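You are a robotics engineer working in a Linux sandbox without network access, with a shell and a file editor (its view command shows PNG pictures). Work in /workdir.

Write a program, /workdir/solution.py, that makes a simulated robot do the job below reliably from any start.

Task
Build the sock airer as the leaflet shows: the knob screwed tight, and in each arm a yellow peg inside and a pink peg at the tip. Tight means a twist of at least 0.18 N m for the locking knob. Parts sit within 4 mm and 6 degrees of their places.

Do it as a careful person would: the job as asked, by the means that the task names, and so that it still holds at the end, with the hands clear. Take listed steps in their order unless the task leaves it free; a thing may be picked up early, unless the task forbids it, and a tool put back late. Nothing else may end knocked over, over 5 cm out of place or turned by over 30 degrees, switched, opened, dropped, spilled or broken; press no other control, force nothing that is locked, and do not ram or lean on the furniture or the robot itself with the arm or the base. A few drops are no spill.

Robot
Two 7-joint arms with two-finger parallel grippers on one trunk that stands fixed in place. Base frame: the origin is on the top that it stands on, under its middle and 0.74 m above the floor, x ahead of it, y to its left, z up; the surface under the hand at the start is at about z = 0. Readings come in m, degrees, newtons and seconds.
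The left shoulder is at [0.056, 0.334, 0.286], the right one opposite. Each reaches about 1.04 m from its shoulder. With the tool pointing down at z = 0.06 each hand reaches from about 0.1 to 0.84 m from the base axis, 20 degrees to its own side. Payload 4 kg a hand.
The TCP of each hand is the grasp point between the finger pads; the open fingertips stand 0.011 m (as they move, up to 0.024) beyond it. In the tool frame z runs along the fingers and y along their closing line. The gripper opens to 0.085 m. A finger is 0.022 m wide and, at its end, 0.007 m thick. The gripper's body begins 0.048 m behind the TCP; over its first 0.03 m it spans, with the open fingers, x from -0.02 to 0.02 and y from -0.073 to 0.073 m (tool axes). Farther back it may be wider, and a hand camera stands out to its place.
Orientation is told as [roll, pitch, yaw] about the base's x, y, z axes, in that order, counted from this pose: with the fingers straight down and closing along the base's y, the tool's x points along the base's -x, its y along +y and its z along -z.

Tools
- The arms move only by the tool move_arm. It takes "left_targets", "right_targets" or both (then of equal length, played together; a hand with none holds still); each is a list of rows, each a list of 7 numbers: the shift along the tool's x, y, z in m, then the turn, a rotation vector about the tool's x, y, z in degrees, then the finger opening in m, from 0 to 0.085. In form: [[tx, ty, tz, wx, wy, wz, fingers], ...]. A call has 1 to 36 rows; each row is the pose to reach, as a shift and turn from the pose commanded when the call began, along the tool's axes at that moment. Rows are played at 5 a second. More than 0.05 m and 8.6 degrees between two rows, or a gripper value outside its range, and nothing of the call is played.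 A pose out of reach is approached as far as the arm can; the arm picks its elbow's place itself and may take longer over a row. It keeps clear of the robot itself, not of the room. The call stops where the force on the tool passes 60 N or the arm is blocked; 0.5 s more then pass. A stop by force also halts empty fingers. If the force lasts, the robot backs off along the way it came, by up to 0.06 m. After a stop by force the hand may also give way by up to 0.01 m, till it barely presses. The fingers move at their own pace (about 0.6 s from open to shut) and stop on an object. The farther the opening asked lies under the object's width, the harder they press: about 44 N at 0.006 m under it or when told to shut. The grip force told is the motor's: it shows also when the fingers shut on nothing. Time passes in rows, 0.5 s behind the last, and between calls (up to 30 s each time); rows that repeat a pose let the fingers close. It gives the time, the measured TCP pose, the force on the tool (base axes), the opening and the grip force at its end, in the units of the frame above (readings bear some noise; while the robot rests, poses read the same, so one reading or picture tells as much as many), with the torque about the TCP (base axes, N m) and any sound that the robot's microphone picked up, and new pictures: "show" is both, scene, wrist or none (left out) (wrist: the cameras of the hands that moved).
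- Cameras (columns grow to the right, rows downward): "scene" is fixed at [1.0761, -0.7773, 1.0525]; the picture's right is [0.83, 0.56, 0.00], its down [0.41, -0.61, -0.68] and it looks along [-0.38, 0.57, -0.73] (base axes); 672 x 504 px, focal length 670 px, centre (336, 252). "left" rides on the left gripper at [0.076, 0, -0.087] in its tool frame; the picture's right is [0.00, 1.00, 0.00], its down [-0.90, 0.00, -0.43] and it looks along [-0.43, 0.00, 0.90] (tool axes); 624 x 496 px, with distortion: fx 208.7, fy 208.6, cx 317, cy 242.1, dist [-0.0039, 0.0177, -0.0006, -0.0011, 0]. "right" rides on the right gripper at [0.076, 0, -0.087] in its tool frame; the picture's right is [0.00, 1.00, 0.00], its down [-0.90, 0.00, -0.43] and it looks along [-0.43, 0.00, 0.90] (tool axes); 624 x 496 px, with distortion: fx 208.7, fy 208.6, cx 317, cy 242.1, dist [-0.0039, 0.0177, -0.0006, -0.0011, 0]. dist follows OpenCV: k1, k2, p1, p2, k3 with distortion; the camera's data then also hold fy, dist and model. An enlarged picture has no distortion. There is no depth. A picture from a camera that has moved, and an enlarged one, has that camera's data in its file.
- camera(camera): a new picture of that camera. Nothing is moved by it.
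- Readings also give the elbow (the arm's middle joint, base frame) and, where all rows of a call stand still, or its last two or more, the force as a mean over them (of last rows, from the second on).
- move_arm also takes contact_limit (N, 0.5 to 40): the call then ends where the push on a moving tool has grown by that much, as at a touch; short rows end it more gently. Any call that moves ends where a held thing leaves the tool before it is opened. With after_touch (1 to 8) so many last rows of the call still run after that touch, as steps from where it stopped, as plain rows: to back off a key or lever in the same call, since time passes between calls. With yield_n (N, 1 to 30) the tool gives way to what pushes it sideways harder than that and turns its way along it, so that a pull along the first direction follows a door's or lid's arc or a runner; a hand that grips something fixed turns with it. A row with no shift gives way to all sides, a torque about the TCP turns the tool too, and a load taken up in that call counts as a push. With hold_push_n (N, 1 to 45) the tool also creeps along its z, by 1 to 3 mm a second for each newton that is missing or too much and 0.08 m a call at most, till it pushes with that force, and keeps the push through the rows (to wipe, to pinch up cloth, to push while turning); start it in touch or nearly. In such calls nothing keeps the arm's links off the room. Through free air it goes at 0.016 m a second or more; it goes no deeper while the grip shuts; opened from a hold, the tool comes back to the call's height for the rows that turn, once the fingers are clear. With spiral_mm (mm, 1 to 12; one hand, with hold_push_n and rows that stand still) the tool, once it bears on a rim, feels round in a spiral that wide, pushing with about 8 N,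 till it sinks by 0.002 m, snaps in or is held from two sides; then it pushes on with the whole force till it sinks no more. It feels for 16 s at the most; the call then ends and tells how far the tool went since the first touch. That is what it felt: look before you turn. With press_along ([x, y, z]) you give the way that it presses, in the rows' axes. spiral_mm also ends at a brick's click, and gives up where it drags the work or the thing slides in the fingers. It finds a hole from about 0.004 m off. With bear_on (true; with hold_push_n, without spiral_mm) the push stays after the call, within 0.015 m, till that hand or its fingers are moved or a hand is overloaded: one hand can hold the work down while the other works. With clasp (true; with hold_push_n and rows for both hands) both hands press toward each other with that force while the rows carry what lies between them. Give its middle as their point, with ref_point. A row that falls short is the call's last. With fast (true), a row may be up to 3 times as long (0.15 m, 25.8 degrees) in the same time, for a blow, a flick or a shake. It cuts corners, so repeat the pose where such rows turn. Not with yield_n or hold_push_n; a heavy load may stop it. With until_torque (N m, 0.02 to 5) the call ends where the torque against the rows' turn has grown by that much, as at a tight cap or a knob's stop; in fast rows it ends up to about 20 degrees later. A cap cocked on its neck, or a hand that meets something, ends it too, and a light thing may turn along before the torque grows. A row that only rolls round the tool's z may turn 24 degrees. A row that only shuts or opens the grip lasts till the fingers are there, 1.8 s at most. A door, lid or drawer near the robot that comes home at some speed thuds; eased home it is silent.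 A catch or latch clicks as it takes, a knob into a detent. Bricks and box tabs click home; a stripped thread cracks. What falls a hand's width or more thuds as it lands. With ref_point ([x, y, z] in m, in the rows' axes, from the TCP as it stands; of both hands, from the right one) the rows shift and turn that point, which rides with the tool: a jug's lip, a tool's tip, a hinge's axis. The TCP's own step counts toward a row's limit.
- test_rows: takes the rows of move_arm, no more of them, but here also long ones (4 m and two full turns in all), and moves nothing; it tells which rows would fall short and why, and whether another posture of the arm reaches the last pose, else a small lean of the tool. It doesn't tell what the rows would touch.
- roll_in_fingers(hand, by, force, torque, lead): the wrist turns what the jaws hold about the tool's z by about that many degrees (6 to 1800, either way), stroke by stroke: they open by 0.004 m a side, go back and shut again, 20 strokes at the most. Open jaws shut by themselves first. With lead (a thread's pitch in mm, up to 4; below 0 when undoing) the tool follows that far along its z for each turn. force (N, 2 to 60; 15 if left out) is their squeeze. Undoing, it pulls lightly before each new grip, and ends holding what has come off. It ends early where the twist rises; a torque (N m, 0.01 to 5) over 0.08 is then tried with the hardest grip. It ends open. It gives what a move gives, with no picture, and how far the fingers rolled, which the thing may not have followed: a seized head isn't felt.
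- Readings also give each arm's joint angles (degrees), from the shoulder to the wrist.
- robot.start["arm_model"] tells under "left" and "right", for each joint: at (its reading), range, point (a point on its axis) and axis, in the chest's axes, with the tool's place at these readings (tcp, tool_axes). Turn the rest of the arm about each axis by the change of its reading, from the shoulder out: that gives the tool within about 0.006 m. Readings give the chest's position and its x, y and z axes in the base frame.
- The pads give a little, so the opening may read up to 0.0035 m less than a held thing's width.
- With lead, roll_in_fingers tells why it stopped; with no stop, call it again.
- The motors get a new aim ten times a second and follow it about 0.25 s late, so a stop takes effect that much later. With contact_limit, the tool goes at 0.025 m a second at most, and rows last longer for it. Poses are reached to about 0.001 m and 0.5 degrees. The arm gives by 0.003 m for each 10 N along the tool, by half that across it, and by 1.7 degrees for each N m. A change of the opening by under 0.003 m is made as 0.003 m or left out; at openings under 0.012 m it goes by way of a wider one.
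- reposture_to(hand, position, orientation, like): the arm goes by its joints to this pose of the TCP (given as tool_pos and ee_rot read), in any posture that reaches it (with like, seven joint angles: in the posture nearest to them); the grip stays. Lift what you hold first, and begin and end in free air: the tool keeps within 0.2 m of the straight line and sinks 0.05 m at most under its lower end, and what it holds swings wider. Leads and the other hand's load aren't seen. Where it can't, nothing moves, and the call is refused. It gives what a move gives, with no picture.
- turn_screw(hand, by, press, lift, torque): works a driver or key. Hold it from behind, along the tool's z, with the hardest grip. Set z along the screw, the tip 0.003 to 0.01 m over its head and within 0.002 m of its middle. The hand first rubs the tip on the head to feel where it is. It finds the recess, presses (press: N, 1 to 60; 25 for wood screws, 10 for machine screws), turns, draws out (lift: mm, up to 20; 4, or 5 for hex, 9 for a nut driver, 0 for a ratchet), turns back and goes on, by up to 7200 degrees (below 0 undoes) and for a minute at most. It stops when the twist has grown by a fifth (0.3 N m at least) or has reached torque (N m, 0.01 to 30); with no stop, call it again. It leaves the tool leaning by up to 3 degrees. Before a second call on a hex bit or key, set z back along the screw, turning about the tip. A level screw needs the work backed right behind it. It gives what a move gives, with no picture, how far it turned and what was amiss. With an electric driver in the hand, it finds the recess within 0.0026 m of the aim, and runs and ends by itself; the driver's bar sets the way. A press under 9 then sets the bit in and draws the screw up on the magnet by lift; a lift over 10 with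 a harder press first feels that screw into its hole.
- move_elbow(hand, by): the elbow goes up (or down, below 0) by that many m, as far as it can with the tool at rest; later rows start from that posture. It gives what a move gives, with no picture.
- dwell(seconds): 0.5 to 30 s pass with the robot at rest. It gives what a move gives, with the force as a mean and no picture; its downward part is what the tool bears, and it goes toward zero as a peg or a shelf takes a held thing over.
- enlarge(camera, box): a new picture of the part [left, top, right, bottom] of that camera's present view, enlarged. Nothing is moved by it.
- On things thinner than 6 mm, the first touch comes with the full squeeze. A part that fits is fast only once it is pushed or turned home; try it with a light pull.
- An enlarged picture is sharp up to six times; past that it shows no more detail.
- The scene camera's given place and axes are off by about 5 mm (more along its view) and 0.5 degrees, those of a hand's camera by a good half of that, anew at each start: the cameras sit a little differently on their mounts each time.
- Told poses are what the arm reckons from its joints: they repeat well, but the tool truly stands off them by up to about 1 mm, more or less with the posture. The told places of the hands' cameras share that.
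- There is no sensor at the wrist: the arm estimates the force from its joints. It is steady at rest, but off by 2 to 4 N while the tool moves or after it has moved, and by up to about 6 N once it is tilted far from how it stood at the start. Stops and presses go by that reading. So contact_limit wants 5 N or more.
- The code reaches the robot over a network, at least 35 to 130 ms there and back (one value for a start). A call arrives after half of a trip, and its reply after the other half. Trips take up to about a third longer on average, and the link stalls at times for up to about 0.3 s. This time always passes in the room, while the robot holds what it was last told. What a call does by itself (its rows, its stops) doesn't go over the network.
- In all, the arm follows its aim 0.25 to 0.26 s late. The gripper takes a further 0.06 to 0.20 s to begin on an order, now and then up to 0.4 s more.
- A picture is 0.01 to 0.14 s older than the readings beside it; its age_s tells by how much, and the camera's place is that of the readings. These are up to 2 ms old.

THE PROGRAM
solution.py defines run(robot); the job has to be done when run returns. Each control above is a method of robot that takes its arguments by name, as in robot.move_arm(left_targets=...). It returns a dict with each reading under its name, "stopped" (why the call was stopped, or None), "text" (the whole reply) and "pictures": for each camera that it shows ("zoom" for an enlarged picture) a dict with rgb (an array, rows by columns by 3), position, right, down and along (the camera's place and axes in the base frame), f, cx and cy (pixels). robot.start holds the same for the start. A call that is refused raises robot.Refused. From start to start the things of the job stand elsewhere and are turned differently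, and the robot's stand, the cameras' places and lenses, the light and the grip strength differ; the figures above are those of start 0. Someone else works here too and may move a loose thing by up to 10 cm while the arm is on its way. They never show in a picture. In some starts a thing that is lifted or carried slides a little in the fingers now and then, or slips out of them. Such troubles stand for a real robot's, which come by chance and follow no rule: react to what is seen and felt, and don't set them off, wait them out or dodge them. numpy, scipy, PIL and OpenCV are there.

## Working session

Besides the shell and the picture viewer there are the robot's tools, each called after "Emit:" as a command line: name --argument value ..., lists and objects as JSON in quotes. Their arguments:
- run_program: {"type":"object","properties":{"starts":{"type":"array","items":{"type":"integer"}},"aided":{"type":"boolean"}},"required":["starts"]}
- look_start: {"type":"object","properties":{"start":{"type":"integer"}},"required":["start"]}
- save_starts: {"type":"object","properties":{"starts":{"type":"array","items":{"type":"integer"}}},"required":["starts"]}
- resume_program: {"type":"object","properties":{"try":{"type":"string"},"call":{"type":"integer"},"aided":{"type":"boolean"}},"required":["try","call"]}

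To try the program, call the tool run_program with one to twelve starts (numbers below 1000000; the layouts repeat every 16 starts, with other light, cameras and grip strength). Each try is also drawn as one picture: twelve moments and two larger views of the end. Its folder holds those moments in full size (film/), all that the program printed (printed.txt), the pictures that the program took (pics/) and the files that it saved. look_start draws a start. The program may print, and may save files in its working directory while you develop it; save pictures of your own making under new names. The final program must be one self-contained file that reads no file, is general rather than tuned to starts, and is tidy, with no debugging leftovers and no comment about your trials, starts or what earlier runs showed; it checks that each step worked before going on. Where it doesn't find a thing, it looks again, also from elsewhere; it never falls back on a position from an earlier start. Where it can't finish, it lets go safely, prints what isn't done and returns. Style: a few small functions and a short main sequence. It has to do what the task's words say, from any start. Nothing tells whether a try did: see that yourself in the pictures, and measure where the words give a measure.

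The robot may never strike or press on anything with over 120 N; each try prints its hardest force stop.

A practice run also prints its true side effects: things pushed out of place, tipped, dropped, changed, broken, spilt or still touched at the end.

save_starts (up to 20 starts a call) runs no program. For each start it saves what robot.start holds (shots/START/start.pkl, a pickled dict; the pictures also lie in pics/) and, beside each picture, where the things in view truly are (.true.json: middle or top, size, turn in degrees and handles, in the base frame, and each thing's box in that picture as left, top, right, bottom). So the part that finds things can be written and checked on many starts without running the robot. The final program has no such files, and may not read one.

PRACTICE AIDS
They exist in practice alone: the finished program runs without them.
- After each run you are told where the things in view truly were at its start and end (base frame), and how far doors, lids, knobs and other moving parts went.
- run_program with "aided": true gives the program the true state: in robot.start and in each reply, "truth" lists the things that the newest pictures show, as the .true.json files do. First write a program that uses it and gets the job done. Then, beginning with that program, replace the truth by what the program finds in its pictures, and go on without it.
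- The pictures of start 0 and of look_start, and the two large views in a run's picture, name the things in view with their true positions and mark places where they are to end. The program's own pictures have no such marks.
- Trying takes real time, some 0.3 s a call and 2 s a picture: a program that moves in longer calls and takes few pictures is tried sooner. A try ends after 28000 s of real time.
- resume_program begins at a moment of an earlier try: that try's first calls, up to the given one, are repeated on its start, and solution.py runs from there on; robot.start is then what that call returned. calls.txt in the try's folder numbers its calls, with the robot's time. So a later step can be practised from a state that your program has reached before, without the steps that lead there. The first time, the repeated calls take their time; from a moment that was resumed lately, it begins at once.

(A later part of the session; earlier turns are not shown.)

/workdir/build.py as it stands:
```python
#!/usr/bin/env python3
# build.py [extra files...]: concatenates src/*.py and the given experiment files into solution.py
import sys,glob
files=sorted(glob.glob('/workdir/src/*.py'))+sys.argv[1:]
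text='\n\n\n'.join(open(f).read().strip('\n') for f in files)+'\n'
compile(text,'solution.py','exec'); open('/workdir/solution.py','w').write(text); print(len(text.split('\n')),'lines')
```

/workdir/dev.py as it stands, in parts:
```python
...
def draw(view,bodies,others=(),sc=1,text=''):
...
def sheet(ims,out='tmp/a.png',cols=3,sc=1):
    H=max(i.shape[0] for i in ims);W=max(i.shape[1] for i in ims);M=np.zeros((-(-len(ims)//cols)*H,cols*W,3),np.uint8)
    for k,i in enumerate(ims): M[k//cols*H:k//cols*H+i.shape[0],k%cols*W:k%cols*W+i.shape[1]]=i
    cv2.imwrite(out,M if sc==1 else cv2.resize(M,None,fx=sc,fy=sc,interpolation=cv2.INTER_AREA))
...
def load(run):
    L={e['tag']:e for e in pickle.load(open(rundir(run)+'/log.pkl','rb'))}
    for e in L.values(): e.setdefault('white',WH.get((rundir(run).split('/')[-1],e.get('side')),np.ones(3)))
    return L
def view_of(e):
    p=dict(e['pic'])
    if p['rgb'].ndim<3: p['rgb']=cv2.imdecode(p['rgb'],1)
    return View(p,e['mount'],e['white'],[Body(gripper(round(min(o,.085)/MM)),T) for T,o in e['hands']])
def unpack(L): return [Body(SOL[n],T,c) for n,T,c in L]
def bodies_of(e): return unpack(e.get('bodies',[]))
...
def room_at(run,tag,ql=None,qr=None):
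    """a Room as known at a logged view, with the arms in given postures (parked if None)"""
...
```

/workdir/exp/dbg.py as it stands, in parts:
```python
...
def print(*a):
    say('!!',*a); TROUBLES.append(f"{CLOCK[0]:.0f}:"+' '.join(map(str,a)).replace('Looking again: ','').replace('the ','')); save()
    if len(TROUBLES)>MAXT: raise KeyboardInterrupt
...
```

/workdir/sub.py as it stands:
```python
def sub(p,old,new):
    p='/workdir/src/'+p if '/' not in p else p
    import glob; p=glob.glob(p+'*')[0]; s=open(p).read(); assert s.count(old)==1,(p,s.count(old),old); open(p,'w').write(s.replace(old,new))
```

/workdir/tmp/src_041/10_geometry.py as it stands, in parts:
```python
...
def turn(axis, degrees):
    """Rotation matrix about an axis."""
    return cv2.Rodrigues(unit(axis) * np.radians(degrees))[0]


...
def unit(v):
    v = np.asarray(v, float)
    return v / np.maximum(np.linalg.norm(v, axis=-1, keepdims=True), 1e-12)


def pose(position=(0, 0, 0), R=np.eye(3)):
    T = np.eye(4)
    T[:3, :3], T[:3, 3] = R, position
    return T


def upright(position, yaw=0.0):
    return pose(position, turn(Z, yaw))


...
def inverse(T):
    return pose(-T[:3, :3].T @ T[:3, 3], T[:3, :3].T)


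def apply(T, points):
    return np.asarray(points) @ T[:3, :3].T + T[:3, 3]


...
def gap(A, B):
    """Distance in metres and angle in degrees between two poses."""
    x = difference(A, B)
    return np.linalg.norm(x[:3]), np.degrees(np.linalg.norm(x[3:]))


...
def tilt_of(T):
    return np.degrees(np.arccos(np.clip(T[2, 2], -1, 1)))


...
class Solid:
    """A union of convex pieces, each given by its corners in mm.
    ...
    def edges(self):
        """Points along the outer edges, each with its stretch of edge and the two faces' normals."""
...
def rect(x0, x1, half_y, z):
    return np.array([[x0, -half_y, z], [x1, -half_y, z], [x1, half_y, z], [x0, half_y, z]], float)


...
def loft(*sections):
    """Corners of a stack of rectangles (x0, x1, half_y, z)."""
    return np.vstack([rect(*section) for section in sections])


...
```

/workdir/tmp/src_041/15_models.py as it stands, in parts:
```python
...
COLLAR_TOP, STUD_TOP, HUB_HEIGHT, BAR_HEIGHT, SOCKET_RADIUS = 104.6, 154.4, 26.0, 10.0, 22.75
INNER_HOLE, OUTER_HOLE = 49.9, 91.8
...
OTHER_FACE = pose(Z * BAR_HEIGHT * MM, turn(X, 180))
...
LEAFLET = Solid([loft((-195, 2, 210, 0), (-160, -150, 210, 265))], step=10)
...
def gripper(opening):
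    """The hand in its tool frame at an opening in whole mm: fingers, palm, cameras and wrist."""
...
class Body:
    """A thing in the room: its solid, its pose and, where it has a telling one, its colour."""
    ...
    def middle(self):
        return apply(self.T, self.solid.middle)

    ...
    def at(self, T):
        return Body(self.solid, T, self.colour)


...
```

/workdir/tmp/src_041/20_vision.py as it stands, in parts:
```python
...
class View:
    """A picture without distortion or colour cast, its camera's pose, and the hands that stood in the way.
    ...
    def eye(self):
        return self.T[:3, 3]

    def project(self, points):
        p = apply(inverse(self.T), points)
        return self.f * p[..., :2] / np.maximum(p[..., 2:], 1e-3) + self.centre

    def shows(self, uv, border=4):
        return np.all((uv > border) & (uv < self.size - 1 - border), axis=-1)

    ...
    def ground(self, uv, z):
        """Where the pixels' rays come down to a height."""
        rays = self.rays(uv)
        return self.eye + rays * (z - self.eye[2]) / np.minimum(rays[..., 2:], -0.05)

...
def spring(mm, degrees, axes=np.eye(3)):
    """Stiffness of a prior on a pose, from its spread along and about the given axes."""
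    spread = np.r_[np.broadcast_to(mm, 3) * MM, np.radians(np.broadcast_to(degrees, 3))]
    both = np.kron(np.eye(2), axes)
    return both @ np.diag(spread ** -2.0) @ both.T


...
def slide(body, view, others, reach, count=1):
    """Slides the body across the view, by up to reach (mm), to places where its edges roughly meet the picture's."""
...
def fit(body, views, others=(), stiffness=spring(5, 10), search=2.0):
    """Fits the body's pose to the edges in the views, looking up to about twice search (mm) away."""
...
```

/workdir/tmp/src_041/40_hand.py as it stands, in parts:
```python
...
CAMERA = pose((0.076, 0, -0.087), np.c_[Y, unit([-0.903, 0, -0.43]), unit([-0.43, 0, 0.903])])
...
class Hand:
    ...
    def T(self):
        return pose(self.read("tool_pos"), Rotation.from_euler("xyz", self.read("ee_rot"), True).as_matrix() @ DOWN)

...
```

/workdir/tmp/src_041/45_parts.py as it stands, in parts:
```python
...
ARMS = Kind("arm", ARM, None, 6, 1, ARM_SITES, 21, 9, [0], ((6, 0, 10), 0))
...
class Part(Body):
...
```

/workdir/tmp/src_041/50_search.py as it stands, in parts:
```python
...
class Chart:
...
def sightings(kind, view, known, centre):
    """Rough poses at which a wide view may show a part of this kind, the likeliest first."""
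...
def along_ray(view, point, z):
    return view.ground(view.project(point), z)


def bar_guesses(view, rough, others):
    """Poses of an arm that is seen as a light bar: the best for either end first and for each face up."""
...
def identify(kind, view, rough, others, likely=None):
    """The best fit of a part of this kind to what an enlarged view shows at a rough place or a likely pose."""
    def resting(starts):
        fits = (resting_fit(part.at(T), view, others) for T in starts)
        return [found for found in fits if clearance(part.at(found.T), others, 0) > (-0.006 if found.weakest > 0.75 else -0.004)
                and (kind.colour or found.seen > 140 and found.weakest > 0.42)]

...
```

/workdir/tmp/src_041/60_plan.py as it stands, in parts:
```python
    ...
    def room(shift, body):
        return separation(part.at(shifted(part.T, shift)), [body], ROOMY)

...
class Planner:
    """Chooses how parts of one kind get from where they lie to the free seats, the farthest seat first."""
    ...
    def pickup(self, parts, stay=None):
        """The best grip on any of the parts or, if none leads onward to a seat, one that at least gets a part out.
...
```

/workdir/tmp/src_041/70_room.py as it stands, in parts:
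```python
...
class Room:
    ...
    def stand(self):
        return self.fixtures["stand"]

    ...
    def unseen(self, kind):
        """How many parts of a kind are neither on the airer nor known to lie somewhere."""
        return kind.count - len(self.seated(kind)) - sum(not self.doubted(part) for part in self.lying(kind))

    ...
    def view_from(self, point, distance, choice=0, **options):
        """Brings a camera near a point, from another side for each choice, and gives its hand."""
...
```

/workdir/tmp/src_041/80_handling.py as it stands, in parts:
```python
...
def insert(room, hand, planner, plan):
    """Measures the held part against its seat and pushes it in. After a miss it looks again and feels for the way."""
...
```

View /workdir/tmp/a.png

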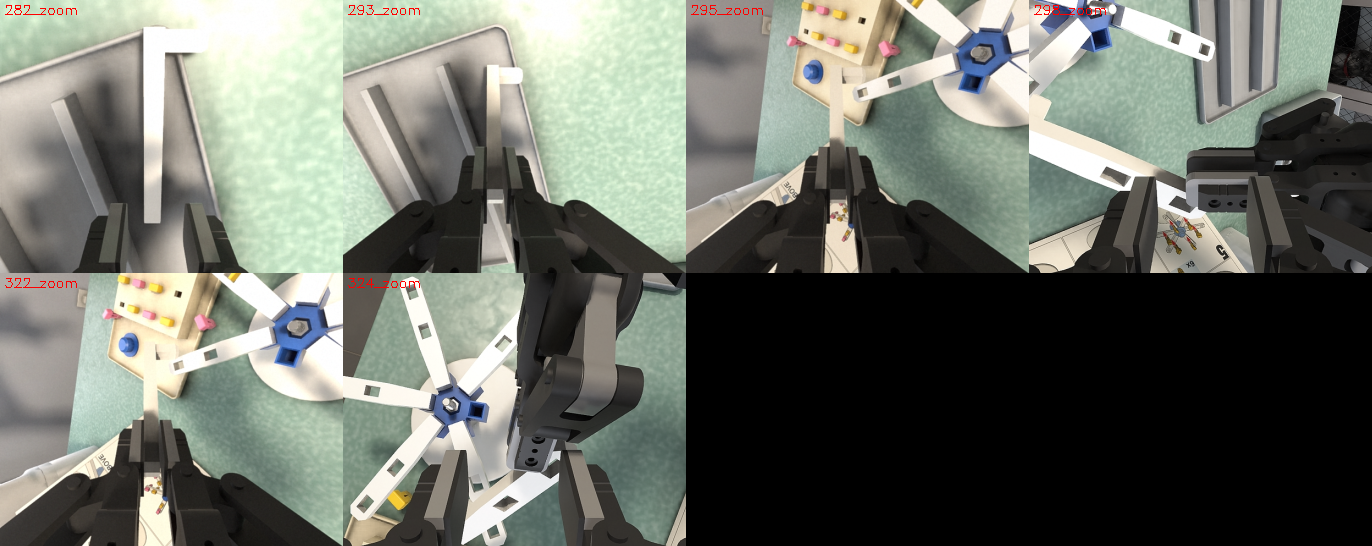

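```bash
cd /workdir && cat sub.py && cat > tmp/edit46.py <<'EOF'
import sys; sys.path.insert(0,"/workdir")
from sub import sub
sub('15','''ARM = Solid([[[x, side * y, z] for x, y in ((-6, 7), (36, 9.5), (101.8, 9.5), (106.8, 5))
              for side in (-1, 1) for z in (0, BAR_HEIGHT)],
             loft((-5, 5, 5, 1), (-5, 5, 5, -18), (-3.55, 3.55, 3.55, -21))],
            [rect(x - 7.1, x + 7.1, 4.6, z)[::way] for x in (INNER_HOLE, OUTER_HOLE)
             for z, way in ((BAR_HEIGHT, 1), (0, -1))])
''','''ARM_PIECES = [[[x, side * y, z] for x, y in ((-6, 7), (36, 9.5), (101.8, 9.5), (106.8, 5)) for side in (-1, 1) for z in (0, BAR_HEIGHT)],
              loft((-5, 5, 5, 1), (-5, 5, 5, -18), (-3.55, 3.55, 3.55, -21))]
ARM = Solid(ARM_PIECES, [rect(x - 7.1, x + 7.1, 4.6, z)[::way] for x in (INNER_HOLE, OUTER_HOLE)
                         for z, way in ((BAR_HEIGHT, 1), (0, -1))])
BAR, TENON = Solid(ARM_PIECES[:1]), Solid(ARM_PIECES[1:], step=1.5)
''')
sub('45','(70, 0.3), (94, 0.6))','(70, 0.3), (94, 1.6))')
sub('50','''def bar_guesses(view, rough, others):
    """Poses of an arm that is seen as a light bar: the best for either end first and for each face up."""
    lies = [*itertools.product((-30, 0, 30), (-25, 0, 25), [0.02]), (0, 0, 0.009), (0, 0, 0.033), (0, -12, 0.02), (0, 12, 0.02)]
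    for end, face in itertools.product((0, 180), (0, 90, 180, 270)):
        slid = []
        for (roll, pitch, z), yaw in itertools.product(lies, (-4, 0, 4)):
            R = rough[:3, :3] @ turn(Z, end + yaw) @ turn(Y, pitch) @ turn(X, face + roll)
            slid += slide(Body(ARM, pose(along_ray(view, rough[:3, 3], z), R) @ pose((-0.0504, 0, -0.005))), view, others, 12.5)
        yield from (found.T for found in sorted(slid, key=lambda found: -found.evidence)[:3])
''','''def bar_guesses(view, rough, others):
    """Poses of an arm that is seen as a light bar: the best for either end first and for each face up.

    A bar that points at the camera may also be an arm that stands on an end.
    """
    def best(attitudes):
        arms = (Body(ARM, pose(along_ray(view, rough[:3, 3], z), R) @ pose(-BAR.middle)) for R, z in attitudes)
        slid = [found for arm in arms for found in slide(arm, view, others, 12.5)]
        return [found.T for found in sorted(slid, key=lambda found: -found.evidence)[:3]]

    lies = [*itertools.product((-30, 0, 30), (-25, 0, 25), [0.02]), (0, 0, 0.009), (0, 0, 0.033), (0, -12, 0.02), (0, 12, 0.02)]
    for end, face in itertools.product((0, 180), (0, 90, 180, 270)):
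        yield from best((rough[:3, :3] @ turn(Z, end + yaw) @ turn(Y, pitch) @ turn(X, face + roll), z)
                        for (roll, pitch, z), yaw in itertools.product(lies, (-4, 0, 4)))
    for pitch in (-90, 90) if abs(unit(rough[:2, 3] - view.eye[:2]) @ rough[:2, 0]) > 0.95 else ():
        yield from best((turn(Z, yaw) @ turn(Y, pitch), BAR.half[0]) for yaw in range(0, 360, 15))


def right_way_up(arm, view, others):
    """The fit of an arm, turned over if its tenon shows on the other face."""
    def tenon(T):
        return fit(Body(TENON, T), [view], [Body(BAR, T), *others], spring(0.3, 0.3), 0.5).evidence

    return arm._replace(T=arm.T @ OTHER_FACE) if tenon(arm.T @ OTHER_FACE) > tenon(arm.T) + 9 else arm
''')
sub('50','''    def resting(starts):
''','''    def resting(starts, least_seen=140):
''')
sub('50','found.seen > 140 and','found.seen > least_seen and')
sub('50','spring(4, 5), 6).T])','spring(4, 5), 6).T], 80)')
sub('50','''        fits += resting([max(fits, key=merit).T @ OTHER_FACE])
    return''','''        fits += resting([max(fits, key=merit).T @ OTHER_FACE])
        return right_way_up(max(fits, key=merit), view, others)
    return''')
sub('50','''def sightings(kind, view, known, centre):
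    """Rough poses at which a wide view may show a part of this kind, the likeliest first."""''','''def sightings(kind, view, known, centre):
    """Rough poses at which a wide view may show a part of this kind, the likeliest first."""''')
sub('50','0.025, 10) if score > 0.6]','0.025, 14) if score > 0.6]')
sub('70','''    def besides(self, *bodies):''','''    def outside(self, points):
        """How far points lie beyond the stretch of the table that the fixtures span; below 0 they are within it."""
        border = ConvexHull(np.vstack([apply(body.T, body.solid.corners)[:, :2] for body in self.fixtures.values()])).equations
        return (np.asarray(points)[..., :2] @ border[:, :2].T + border[:, 2]).max(axis=-1)

    def besides(self, *bodies):''')
sub('70','''    """Looks at the table round a point and notes the parts of these kinds that are not yet known."""
    hand = room.view_from(point, 0.36, choice)
''','''    """Looks at the table round a point, from amid the fixtures, and notes the parts of these kinds that are not yet known."""
    point = (point + unit(room.stand.middle - point) * max(room.outside(point), 0)) * [1, 1, 0]
    hand = room.view_from(point, 0.36, choice)
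''')
sub('70','''            if room.unseen(kind) > 0:
                found''','''            if room.unseen(kind) > 0 and room.outside(rough[:3, 3]) < FARTHEST_STRAY:
                found''')
sub('70','''TRAYS = {''','''FARTHEST_STRAY = 0.2
TRAYS = {''')
sub('70','''    grid = np.array([(x, y, 0) for x in (0.22, 0.45, 0.68) for y in (-0.5, -0.25, 0, 0.25, 0.5)])
''','''    grid = room.stand.T[:3, 3] + 0.22 * np.array(list(itertools.product(range(-3, 4), range(-3, 4), [0])))
''')
sub('70','''[last * [1, 1, 0], *grid], key''','''[last * [1, 1, 0], *grid[room.outside(grid) < 0.05]], key''')
sub('70','''    if part.kind is ARMS:
        flipped = fit(part.at(found.T @ OTHER_FACE), [view], room.besides(part), spring(2, 2), 1.0)
        found = flipped if flipped.evidence * flipped.score > found.evidence * found.score + 7 else found
''','''    found = right_way_up(found, view, room.besides(part)) if part.kind is ARMS else found
''')
sub('80','''    border = ConvexHull(np.vstack([apply(body.T, body.solid.corners)[:, :2] for body in room.fixtures.values()])).equations
''','''    grid = np.array(list(itertools.product(np.arange(0.2, 0.8, 0.04), np.arange(-0.5, 0.5, 0.04), [0])))
''')
sub('80','''    poses = np.array([upright((x, y, 0), yaw) @ flattest for x in np.arange(0.2, 0.8, 0.04) for y in np.arange(-0.5, 0.5, 0.04)
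                      for yaw in range(0, 360, 45) if (border @ (x, y, 1)).max() < -0.05]).reshape(-1, 4, 4)
''','''    poses = np.array([upright(point, yaw) @ flattest for point in grid[room.outside(grid) < -0.05]
                      for yaw in range(0, 360, 45)]).reshape(-1, 4, 4)
''')
EOF
python3 tmp/edit46.py && python3 -c "
import sys; sys.path.insert(0,'/workdir')
from dev import *
print(BAR.middle*1e3,BAR.half*1e3,len(TENON.edges.points))"; ls runs/043_start176/pics | sed -n 1,4p; cat runs/043_start176/pics/*335_zoom.json | head -c 600
```

```text
def sub(p,old,new):
    p='/workdir/src/'+p if '/' not in p else p
    import glob; p=glob.glob(p+'*')[0]; s=open(p).read(); assert s.count(old)==1,(p,s.count(old),old); open(p,'w').write(s.replace(old,new))
[50.4  0.   5. ] [56.4  9.5  5. ] 140
000_left.json
000_left.png
000_right.json
000_right.png
{"position": [0.6529, 0.5469, 0.3546], "right": [-0.8677, -0.4973, 0.0001], "down": [-0.4951, 0.8639, 0.0927], "along": [-0.0462, 0.0803, -0.9957], "f": 214.4, "cx": 314.8, "cy": 242.4, "age_s": 0.045}{"position": [0.4024, 0.2775, 0.3552], "right": [-0.4992, -0.8665, -0.0044], "down": [-0.8626, 0.4964, 0.0967], "along": [-0.0816, 0.052, -0.9953], "f": 214.4, "cx": 314.8, "cy": 242.4, "age_s": 0.04}{"position": [0.4969, -0.1046, 0.2879], "right": [-0.5044, 0.8634, -0.0042], "down": [0.5473, 0.3236, 0.7718], "along": [0.6679, 0.3871, -0.6357], "f": 1246.4, "cx": -35.0, "cy": 138.0, "age_s": 0.03
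```

```bash
cd /workdir && cat > tmp/t64.py <<'EOF'
import sys; sys.path.insert(0,"/workdir")
from dev import *
L=load('045_start176'); e=L['v224']
things=[b for b in unpack(e['things']) if not(b.solid is ARM and b.middle[2]<0.1)]
room=room_at('045_start176','v224')
files=sorted(glob.glob('runs/043_start176/pics/*_zoom.json'),key=lambda f:int(f.split('/')[-1].split('_')[0]))
def V(f):
    p=json.load(open(f)); p['rgb']=cv2.imread(f[:-4]+'png')[...,::-1]
    v=View(p,np.eye(4),e['white'],[]); v.hands=[Body(gripper(85),v.T@inverse(CAMERA))]; return v
target=np.array([0.387,-0.143,0.056]); ims=[]; seen=set()
wide=None; n_try=0
for f in files:
    n=int(f.split('/')[-1].split('_')[0]); p=json.load(open(f))
    if n<340 or n>1500: continue
    if p['f']<230:
        key=tuple(np.round(np.r_[p['position'],p['right']],1))
        wide=None
        if key in seen or p['position'][2]>0.4: continue
        seen.add(key); wide=V(f)
        centre=wide.ground(wide.centre+[0,-40],0)
        S=sightings(ARMS,wide,[b for b in things if b.solid in(LEAFLET,ARM)],centre)
        spot=along_ray(wide,target,0.025)
        near=[(i,T) for i,T in enumerate(S) if np.linalg.norm(T[:3,3]-spot)<0.05]
        print(n,'eye',wide.eye.round(2),'outside',room.outside(wide.eye).round(2),'d',np.linalg.norm((wide.eye-target)[:2]).round(2),'shows',wide.shows(wide.project(target)),'sightings',len(S),'kept',sum(room.outside(T[:3,3])<0.2 for T in S),[(i,(T[:3,3]-spot).round(3)) for i,T in near])
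        todo=[T for i,T in near]
    elif wide is not None and todo:
        v=V(f); c=v.ground(v.size/2,0.025)
        for T in todo:
            if np.linalg.norm(c-T[:3,3])<0.03:
                t=time.time(); r=identify(ARMS,v,T,things); print('    zoom',n,(Body(ARM,r.T).middle*1e3).round(),'axis',r.T[:3,0].round(2),round(r.score,2),round(r.seen),f'{time.time()-t:.1f}s')
                ims.append(draw(v,[Body(ARM,r.T)],text=str(n))); todo=[]; break
sheet(ims[:12],cols=4,sc=0.55)
EOF
time python3 tmp/t64.py
```

```text
375 eye [ 0.52 -0.55  0.3 ] outside 0.11 d 0.43 shows True sightings 14 kept 14 []
390 eye [0.48 0.22 0.37] outside -0.14 d 0.37 shows True sightings 14 kept 14 []
407 eye [ 0.34 -0.15  0.36] outside -0.21 d 0.04 shows True sightings 14 kept 14 [(1, array([-0.02,  0.  , -0.  ])), (5, array([ 0.03,  0.  , -0.  ])), (6, array([ 0.01, -0.05, -0.  ])), (10, array([-0.  ,  0.04, -0.  ])), (12, array([ 0.03,  0.04, -0.  ])), (13, array([ 0., -0., -0.]))]
    zoom 409 [ 412. -140.   20.] axis [0.26 0.97 0.  ] 0 0 3.6s
420 eye [ 0.22 -0.32  0.35] outside 0.0 d 0.24 shows True sightings 14 kept 14 [(0, array([ 0.02,  0.01, -0.  ])), (4, array([ 0.  , -0.01, -0.  ]))]
    zoom 421 [ 385. -141.   58.] axis [0. 0. 1.] 0.75 416 4.0s
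435 eye [ 0.4  -0.02  0.35] outside -0.27 d 0.12 shows True sightings 14 kept 14 [(2, array([-0.03,  0.03, -0.  ])), (13, array([-0.03,  0.  , -0.  ]))]
    zoom 440 [ 305. -115.   20.] axis [-0.97  0.26  0.  ] 0 0 3.6s
448 eye [ 0.28 -0.03  0.35] outside -0.19 d 0.15 shows False sightings 14 kept 14 []
462 eye [ 0.63 -0.28  0.35] outside -0.04 d 0.28 shows True sightings 14 kept 14 []
475 eye [ 0.4  -0.53  0.36] outside 0.08 d 0.38 shows True sightings 14 kept 9 []
490 eye [0.65 0.05 0.36] outside -0.02 d 0.33 shows True sightings 14 kept 12 [(1, array([ 0.03, -0.02, -0.  ])), (12, array([ 0.04,  0.03, -0.  ]))]
    zoom 491 [ 386. -131.   20.] axis [-0.1   0.99  0.  ] 0 0 3.4s
503 eye [ 0.28 -0.46  0.35] outside 0.08 d 0.34 shows False sightings 14 kept 10 []
517 eye [0.4  0.23 0.35] outside -0.12 d 0.37 shows True sightings 14 kept 14 []
532 eye [ 0.63 -0.53  0.36] outside 0.1 d 0.46 shows False sightings 14 kept 14 []
546 eye [0.22 0.32 0.35] outside 0.05 d 0.49 shows True sightings 14 kept 12 []
559 eye [0.68 0.32 0.35] outside 0.01 d 0.55 shows True sightings 14 kept 14 []
571 eye [0.45 0.44 0.35] outside 0.09 d 0.59 shows False sightings 14 kept 7 []
584 eye [0.16 0.54 0.35] outside 0.27 d 0.72 shows True sightings 14 kept 1 []
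596 eye [0.68 0.45 0.35] outside 0.09 d 0.66 shows False sightings 14 kept 5 []
625 eye [ 0.49 -0.38  0.37] outside -0.06 d 0.26 shows True sightings 14 kept 14 [(0, array([ 0.01,  0.01, -0.  ])), (12, array([ 0.01, -0.02, -0.  ]))]
    zoom 627 [ 389. -148.   58.] axis [0.   0.01 1.  ] 0.68 604 4.0s
640 eye [0.48 0.25 0.37] outside -0.11 d 0.4 shows True sightings 14 kept 14 []
657 eye [ 0.51 -0.02  0.35] outside -0.16 d 0.17 shows True sightings 14 kept 14 []
671 eye [ 0.5  -0.11  0.29] outside -0.18 d 0.11 shows False sightings 14 kept 8 []
683 eye [0.24 0.   0.29] outside -0.14 d 0.21 shows True sightings 14 kept 14 [(0, array([ 0.03, -0.01, -0.  ])), (2, array([ 0.01, -0.01, -0.  ])), (3, array([ 0.  ,  0.03, -0.  ])), (12, array([-0.04, -0.01, -0.  ]))]
    zoom 685 [ 403. -139.   20.] axis [-0.71  0.71  0.  ] 0 0 3.7s
697 eye [ 0.65 -0.3   0.36] outside -0.03 d 0.31 shows True sightings 14 kept 14 []
710 eye [ 0.45 -0.3   0.36] outside -0.14 d 0.17 shows True sightings 14 kept 14 [(0, array([ 0.01, -0.  , -0.  ])), (1, array([ 0.01,  0.02, -0.  ])), (2, array([-0.03, -0.04, -0.  ])), (9, array([-0.01, -0.  , -0.  ]))]
    zoom 712 [ 390. -145.   58.] axis [0.   0.01 1.  ] 0.74 444 3.7s
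725 eye [0.65 0.3  0.35] outside -0.02 d 0.51 shows False sightings 14 kept 10 []
738 eye [0.4  0.28 0.36] outside -0.08 d 0.42 shows True sightings 14 kept 14 []
751 eye [0.26 0.06 0.35] outside -0.15 d 0.24 shows True sightings 14 kept 14 [(0, array([ 0.03, -0.01, -0.  ])), (1, array([ 0.01,  0.03, -0.  ])), (3, array([ 0.  , -0.01, -0.  ])), (13, array([-0.03, -0.01, -0.  ]))]
    zoom 752 [ 389. -140.   57.] axis [-0.  0.  1.] 0.82 483 3.8s
766 eye [ 0.25 -0.19  0.35] outside -0.12 d 0.14 shows True sightings 14 kept 14 [(0, array([-0.03, -0.01,  0.  ])), (5, array([ 0.02, -0.02,  0.  ])), (8, array([-0.  , -0.01,  0.  ])), (12, array([ 0.  , -0.05,  0.  ]))]
    zoom 768 [ 425. -140.   20.] axis [0.99 0.16 0.  ] 0 0 3.7s
779 eye [0.33 0.44 0.29] outside 0.1 d 0.58 shows True sightings 14 kept 10 []
792 eye [ 0.5  -0.61  0.29] outside 0.17 d 0.48 shows False sightings 14 kept 11 []
805 eye [ 0.48 -0.45  0.36] outside 0.01 d 0.32 shows True sightings 14 kept 12 []
819 eye [0.65 0.55 0.35] outside 0.19 d 0.74 shows False sightings 14 kept 2 []
859 eye [0.59 0.28 0.37] outside -0.07 d 0.47 shows True sightings 14 kept 14 []
875 eye [0.61 0.71 0.35] outside 0.35 d 0.88 shows False sightings 14 kept 1 []
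896 eye [ 0.47 -0.37  0.37] outside -0.08 d 0.24 shows True sightings 14 kept 14 [(0, array([ 0.01,  0.01, -0.  ]))]
    zoom 898 [ 386. -148.   58.] axis [0.   0.01 1.  ] 0.64 517 4.2s
926 eye [0.46 0.84 0.28] outside 0.48 d 0.99 shows False sightings 14 kept 0 []
939 eye [0.65 0.45 0.35] outside 0.1 d 0.65 shows False sightings 14 kept 7 []
951 eye [0.42 0.45 0.35] outside 0.1 d 0.6 shows False sightings 14 kept 6 []
963 eye [0.18 0.56 0.35] outside 0.28 d 0.73 shows True sightings 14 kept 2 []
976 eye [0.63 0.22 0.35] outside -0.04 d 0.44 shows True sightings 14 kept 14 []
1001 eye [0.22 0.32 0.35] outside 0.05 d 0.49 shows True sightings 14 kept 12 []
1014 eye [ 0.63 -0.03  0.35] outside -0.04 d 0.27 shows True sightings 14 kept 14 []
1065 eye [ 0.4  -0.28  0.36] outside -0.14 d 0.14 shows True sightings 14 kept 14 [(0, array([ 0.01,  0.03, -0.  ])), (1, array([ 0.01, -0.01, -0.  ])), (8, array([ 0.04, -0.02, -0.  ])), (11, array([-0.03, -0.04, -0.  ]))]
    zoom 1067 [387. -54.  20.] axis [-0.1   0.99  0.  ] 0 0 3.7s
1078 eye [ 0.28 -0.28  0.35] outside -0.06 d 0.18 shows True sightings 14 kept 14 [(0, array([0.01, 0.01, 0.  ])), (2, array([0.03, 0.02, 0.  ])), (4, array([ 0.02, -0.02,  0.  ])), (6, array([-0.01, -0.02,  0.  ]))]
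    zoom 1079 [ 385. -146.   59.] axis [ 0. -0.  1.] 0.8 531 3.7s
1115 eye [ 0.17 -0.53  0.35] outside 0.2 d 0.44 shows False sightings 14 kept 7 []
1227 eye [ 0.45 -0.3   0.36] outside -0.14 d 0.17 shows True sightings 14 kept 14 [(0, array([ 0.01,  0.02, -0.  ])), (1, array([ 0.02, -0.  , -0.  ])), (2, array([-0.03, -0.04, -0.  ])), (3, array([-0.01, -0.01, -0.  ]))]
    zoom 1229 [389. -54.  20.] axis [-0.  1.  0.] 0 0 4.1s
1452 eye [0.68 0.55 0.2 ] outside 0.19 d 0.75 shows False sightings 14 kept 0 []
1464 eye [0.63 0.5  0.35] outside 0.15 d 0.69 shows False sightings 14 kept 1 []
1476 eye [0.4  0.5  0.35] outside 0.14 d 0.64 shows False sightings 14 kept 7 []
1489 eye [0.26 0.56 0.35] outside 0.25 d 0.72 shows True sightings 14 kept 5 []
real	1m3.285s
user	1m4.846s
sys	0m1.517s
```

View /workdir/tmp/a.png

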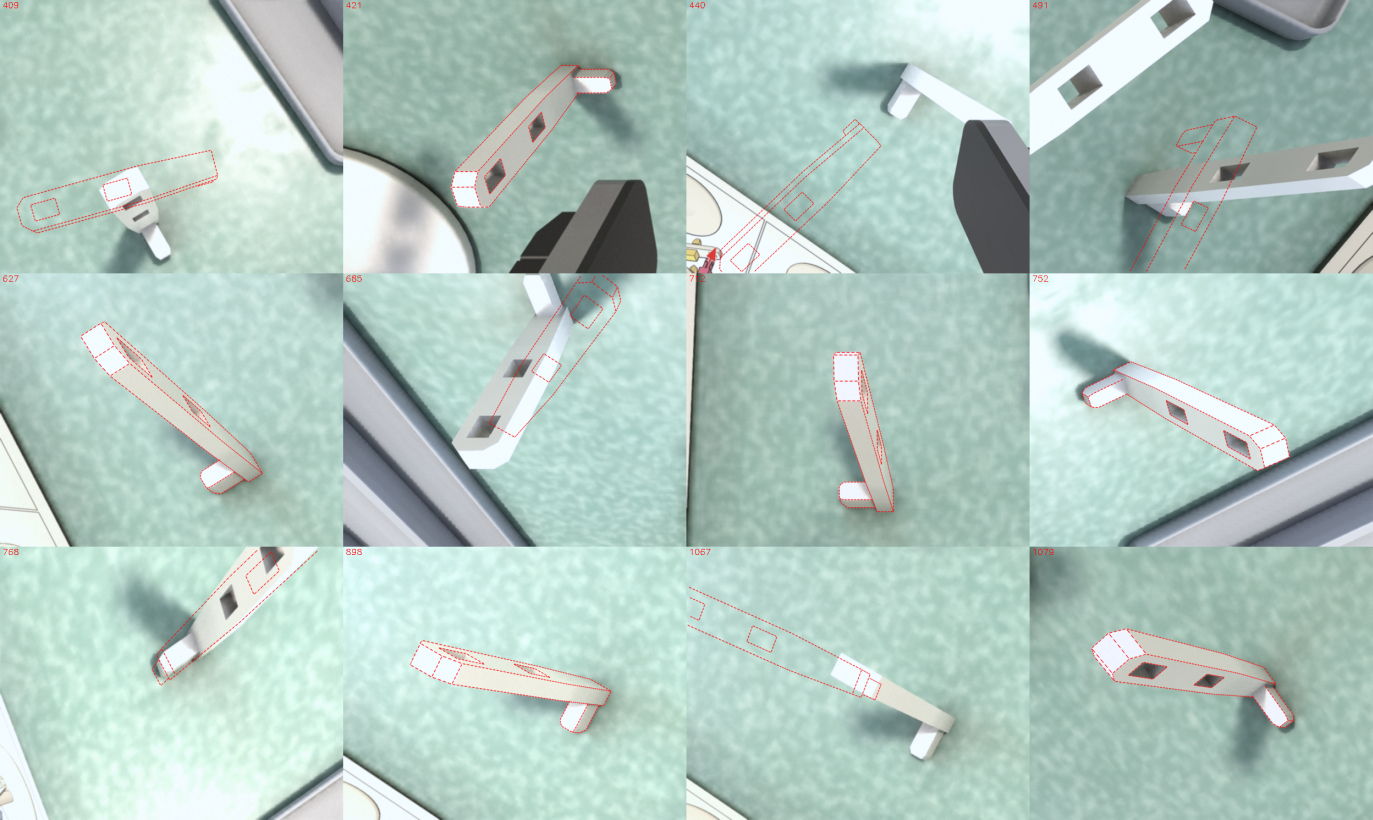

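```bash
cd /workdir && python3 - <<'EOF'
import sys; sys.path.insert(0,"/workdir")
from sub import sub
sub('50','0.025, 14) if score > 0.6]','0.025, 12) if score > 0.6]')
EOF
cat > tmp/t65.py <<'EOF'
import sys; sys.path.insert(0,"/workdir")
from dev import *
room=room_at('045_start176','v224')
room.loose=[p for p in room.loose if p.kind is not ARMS]
print([ (s.kind.name,bool(s.part)) for s in room.seats])
for pitch in (-90,90):
  for yaw in (0,90,200):
    arm=Part(ARMS,pose((0.387,-0.143,0.0564),turn(Z,yaw)@turn(Y,pitch))@pose(-BAR.middle)); room.loose.append(arm)
    t=time.time(); p=Planner(room,ARMS).pickup([arm])
    print(pitch,yaw,p and (round(p.cost,1),p.hand.side,p.grasp.family,p.grasp.width,p.onward,(arm.T@p.grasp.T)[:3,2].round(2),(arm.T@p.grasp.T)[:3,3].round(3)),f'{time.time()-t:.1f}')
    room.loose.remove(arm)
grid = room.stand.T[:3, 3] + 0.22 * np.array(list(itertools.product(range(-3, 4), range(-3, 4), [0])))
print(grid[room.outside(grid)<0.05])
EOF
python3 tmp/t65.py
cat > tmp/t66.py <<'EOF'
import sys; sys.path.insert(0,"/workdir")
from dev import *
n=0; outs=[]
for f in sorted(glob.glob('runs/*/log.pkl'))[int(sys.argv[1])::2]:
    run=f.split('/')[1]
    if int(run[:3])<32: continue
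    try: L=load(run)
    except Exception as x: continue
    for t,e in L.items():
        if not e['why'].startswith(('measure_loose','explore')): continue
        B=[(b,fi) for b,fi in zip(bodies_of(e),e['fits']) if b.solid is ARM]
        if not B or 'likely' not in e: continue
        b,fi=B[-1]
        if fi[1]==0 and n%5: n+=1; continue
        v=view_of(e); others=[o for o in unpack(e['things']) if not (e['likely'] is not None and np.allclose(o.T,e['likely']))]
        r=identify(ARMS,v,fi[0],others,e['likely']); n+=1
        d=gap(r.T,b.T)
        if (max(r.score,fi[1])>0.55) and (d[0]>0.003 or d[1]>8 or abs(r.score-fi[1])>0.1): print(run,t,e['why'][:10],'old',round(fi[1],2),round(fi[2]),round(tilt_of(b.T)),'new',round(r.score,2),round(r.seen),round(tilt_of(r.T)),np.round(d,3),flush=True)
print(n)
EOF
(timeout 560 python3 tmp/t66.py 0 > tmp/o0.txt 2>&1 & timeout 560 python3 tmp/t66.py 1 > tmp/o1.txt 2>&1; wait); cat tmp/o0.txt tmp/o1.txt
```

```text
[('hub', True), ('arm', True), ('arm', True), ('arm', True), ('arm', False), ('arm', True), ('arm', True)]
-90 0 (np.float64(4.7), 'left', (6, 270, 1), 10, True, array([-0.,  0., -1.]), array([ 0.39, -0.14,  0.09])) 9.8
-90 90 (np.float64(7.3), 'right', (1, 315, -1), 19, True, array([ 0.  ,  0.71, -0.71]), array([ 0.39, -0.15,  0.06])) 0.1
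-90 200 (np.float64(4.7), 'left', (6, 270, -1), 10, True, array([ 0., -0., -1.]), array([ 0.39, -0.14,  0.09])) 1.9
90 0 (np.float64(5.8), 'left', (1, 90, 1), 19, True, array([ 0.,  0., -1.]), array([ 0.39, -0.14,  0.08])) 2.7
90 90 (np.float64(6.0), 'left', (1, 90, -1), 19, True, array([-0.,  0., -1.]), array([ 0.39, -0.14,  0.08])) 0.5
90 200 (np.float64(5.7), 'left', (1, 90, -1), 19, True, array([ 0., -0., -1.]), array([ 0.39, -0.14,  0.08])) 1.1
[[ 0.13 -0.24  0.  ]
 [ 0.13 -0.02  0.  ]
 [ 0.13  0.2   0.  ]
 [ 0.35 -0.46  0.  ]
 [ 0.35 -0.24  0.  ]
 [ 0.35 -0.02  0.  ]
 [ 0.35  0.2   0.  ]
 [ 0.57 -0.46  0.  ]
 [ 0.57 -0.24  0.  ]
 [ 0.57 -0.02  0.  ]
 [ 0.57  0.2   0.  ]]
032_start154 v62 explore<su old 0.94 305 90 new 0.9 307 90 [0.   1.48]
037_start167 v18 explore<su old 0.86 401 76 new 0.86 399 104 [  0.01 179.99]
037_start167 v108 explore<su old 0 0 0 new 0.65 459 97 [  0.05 177.33]
040_start178 v100 measure_lo old 0.94 323 1 new 0.94 323 179 [  0.01 179.97]
045_start176 v15 explore<su old 0.82 514 88 new 0.79 576 88 [ 0.01 18.16]
045_start176 v186 measure_lo old 0.9 165 162 new 0.89 164 162 [0.   1.41]
045_start176 v187 measure_lo old 0.76 143 169 new 0.94 138 162 [0.01 8.68]
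257
041_start108 v73 measure_lo old 0.75 141 89 new 0.88 136 88 [ 0.   10.88]
135
```

```bash
cd /workdir && cat > tmp/t67.py <<'EOF'
import sys; sys.path.insert(0,"/workdir")
from dev import *
ims=[]
for run,t in (('037_start167','v18'),('037_start167','v108'),('045_start176','v15'),('041_start108','v73')):
    e=load(run)[t]; b,fi=[(b,fi) for b,fi in zip(bodies_of(e),e['fits']) if b.solid is ARM][-1]
    v=view_of(e); others=[o for o in unpack(e['things']) if not (e['likely'] is not None and np.allclose(o.T,e['likely']))]
    r=identify(ARMS,v,fi[0],others,e['likely']); print(t,(Body(ARM,r.T).middle*1e3).round(),r.T[:3,0].round(2),r[1:4],(b.middle*1e3).round(),b.T[:3,0].round(2))
    ims+=[draw(v,[b],text=t+' old'),draw(v,[Body(ARM,r.T)],text=t+' new')]
sheet(ims,cols=4,sc=0.55)
EOF
python3 tmp/t67.py
```

```text
v18 [ 569. -176.   17.] [-0.61 -0.79 -0.  ] (np.float64(0.8603235668473577), np.float64(399.07092983887264), np.float64(0.5851800803564298)) [ 585. -188.   12.] [-0.61 -0.79 -0.  ]
v108 [ 567. -179.   14.] [-0.63 -0.76  0.14] (np.float64(0.6508242574702626), np.float64(459.17163799421166), np.float64(0.44774001504317396)) [ 608. -147.   20.] [0.71 0.71 0.  ]
v15 [ 622. -416.   24.] [-0.98  0.2   0.04] (np.float64(0.7885272407173923), np.float64(576.2491060260752), np.float64(0.42946120781555414)) [ 621. -416.   23.] [-0.95  0.17 -0.27]
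v73 [ 501. -253.   10.] [1.   0.06 0.02] (np.float64(0.882019959369506), np.float64(136.47384137273474), np.float64(0.8515540270425416)) [ 500. -253.   18.] [0.98 0.06 0.2 ]
```

View /workdir/tmp/a.png

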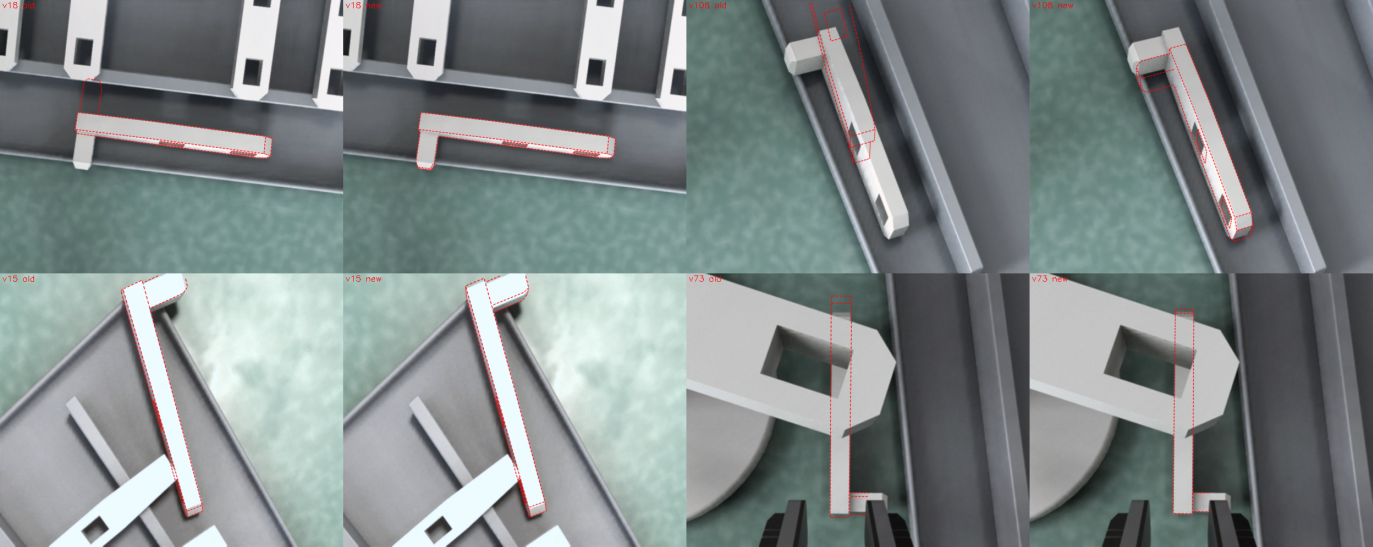

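```bash
cd /workdir && cp -r src tmp/src_046 && python3 build.py exp/dbg.py
```

```text
2343 lines
```

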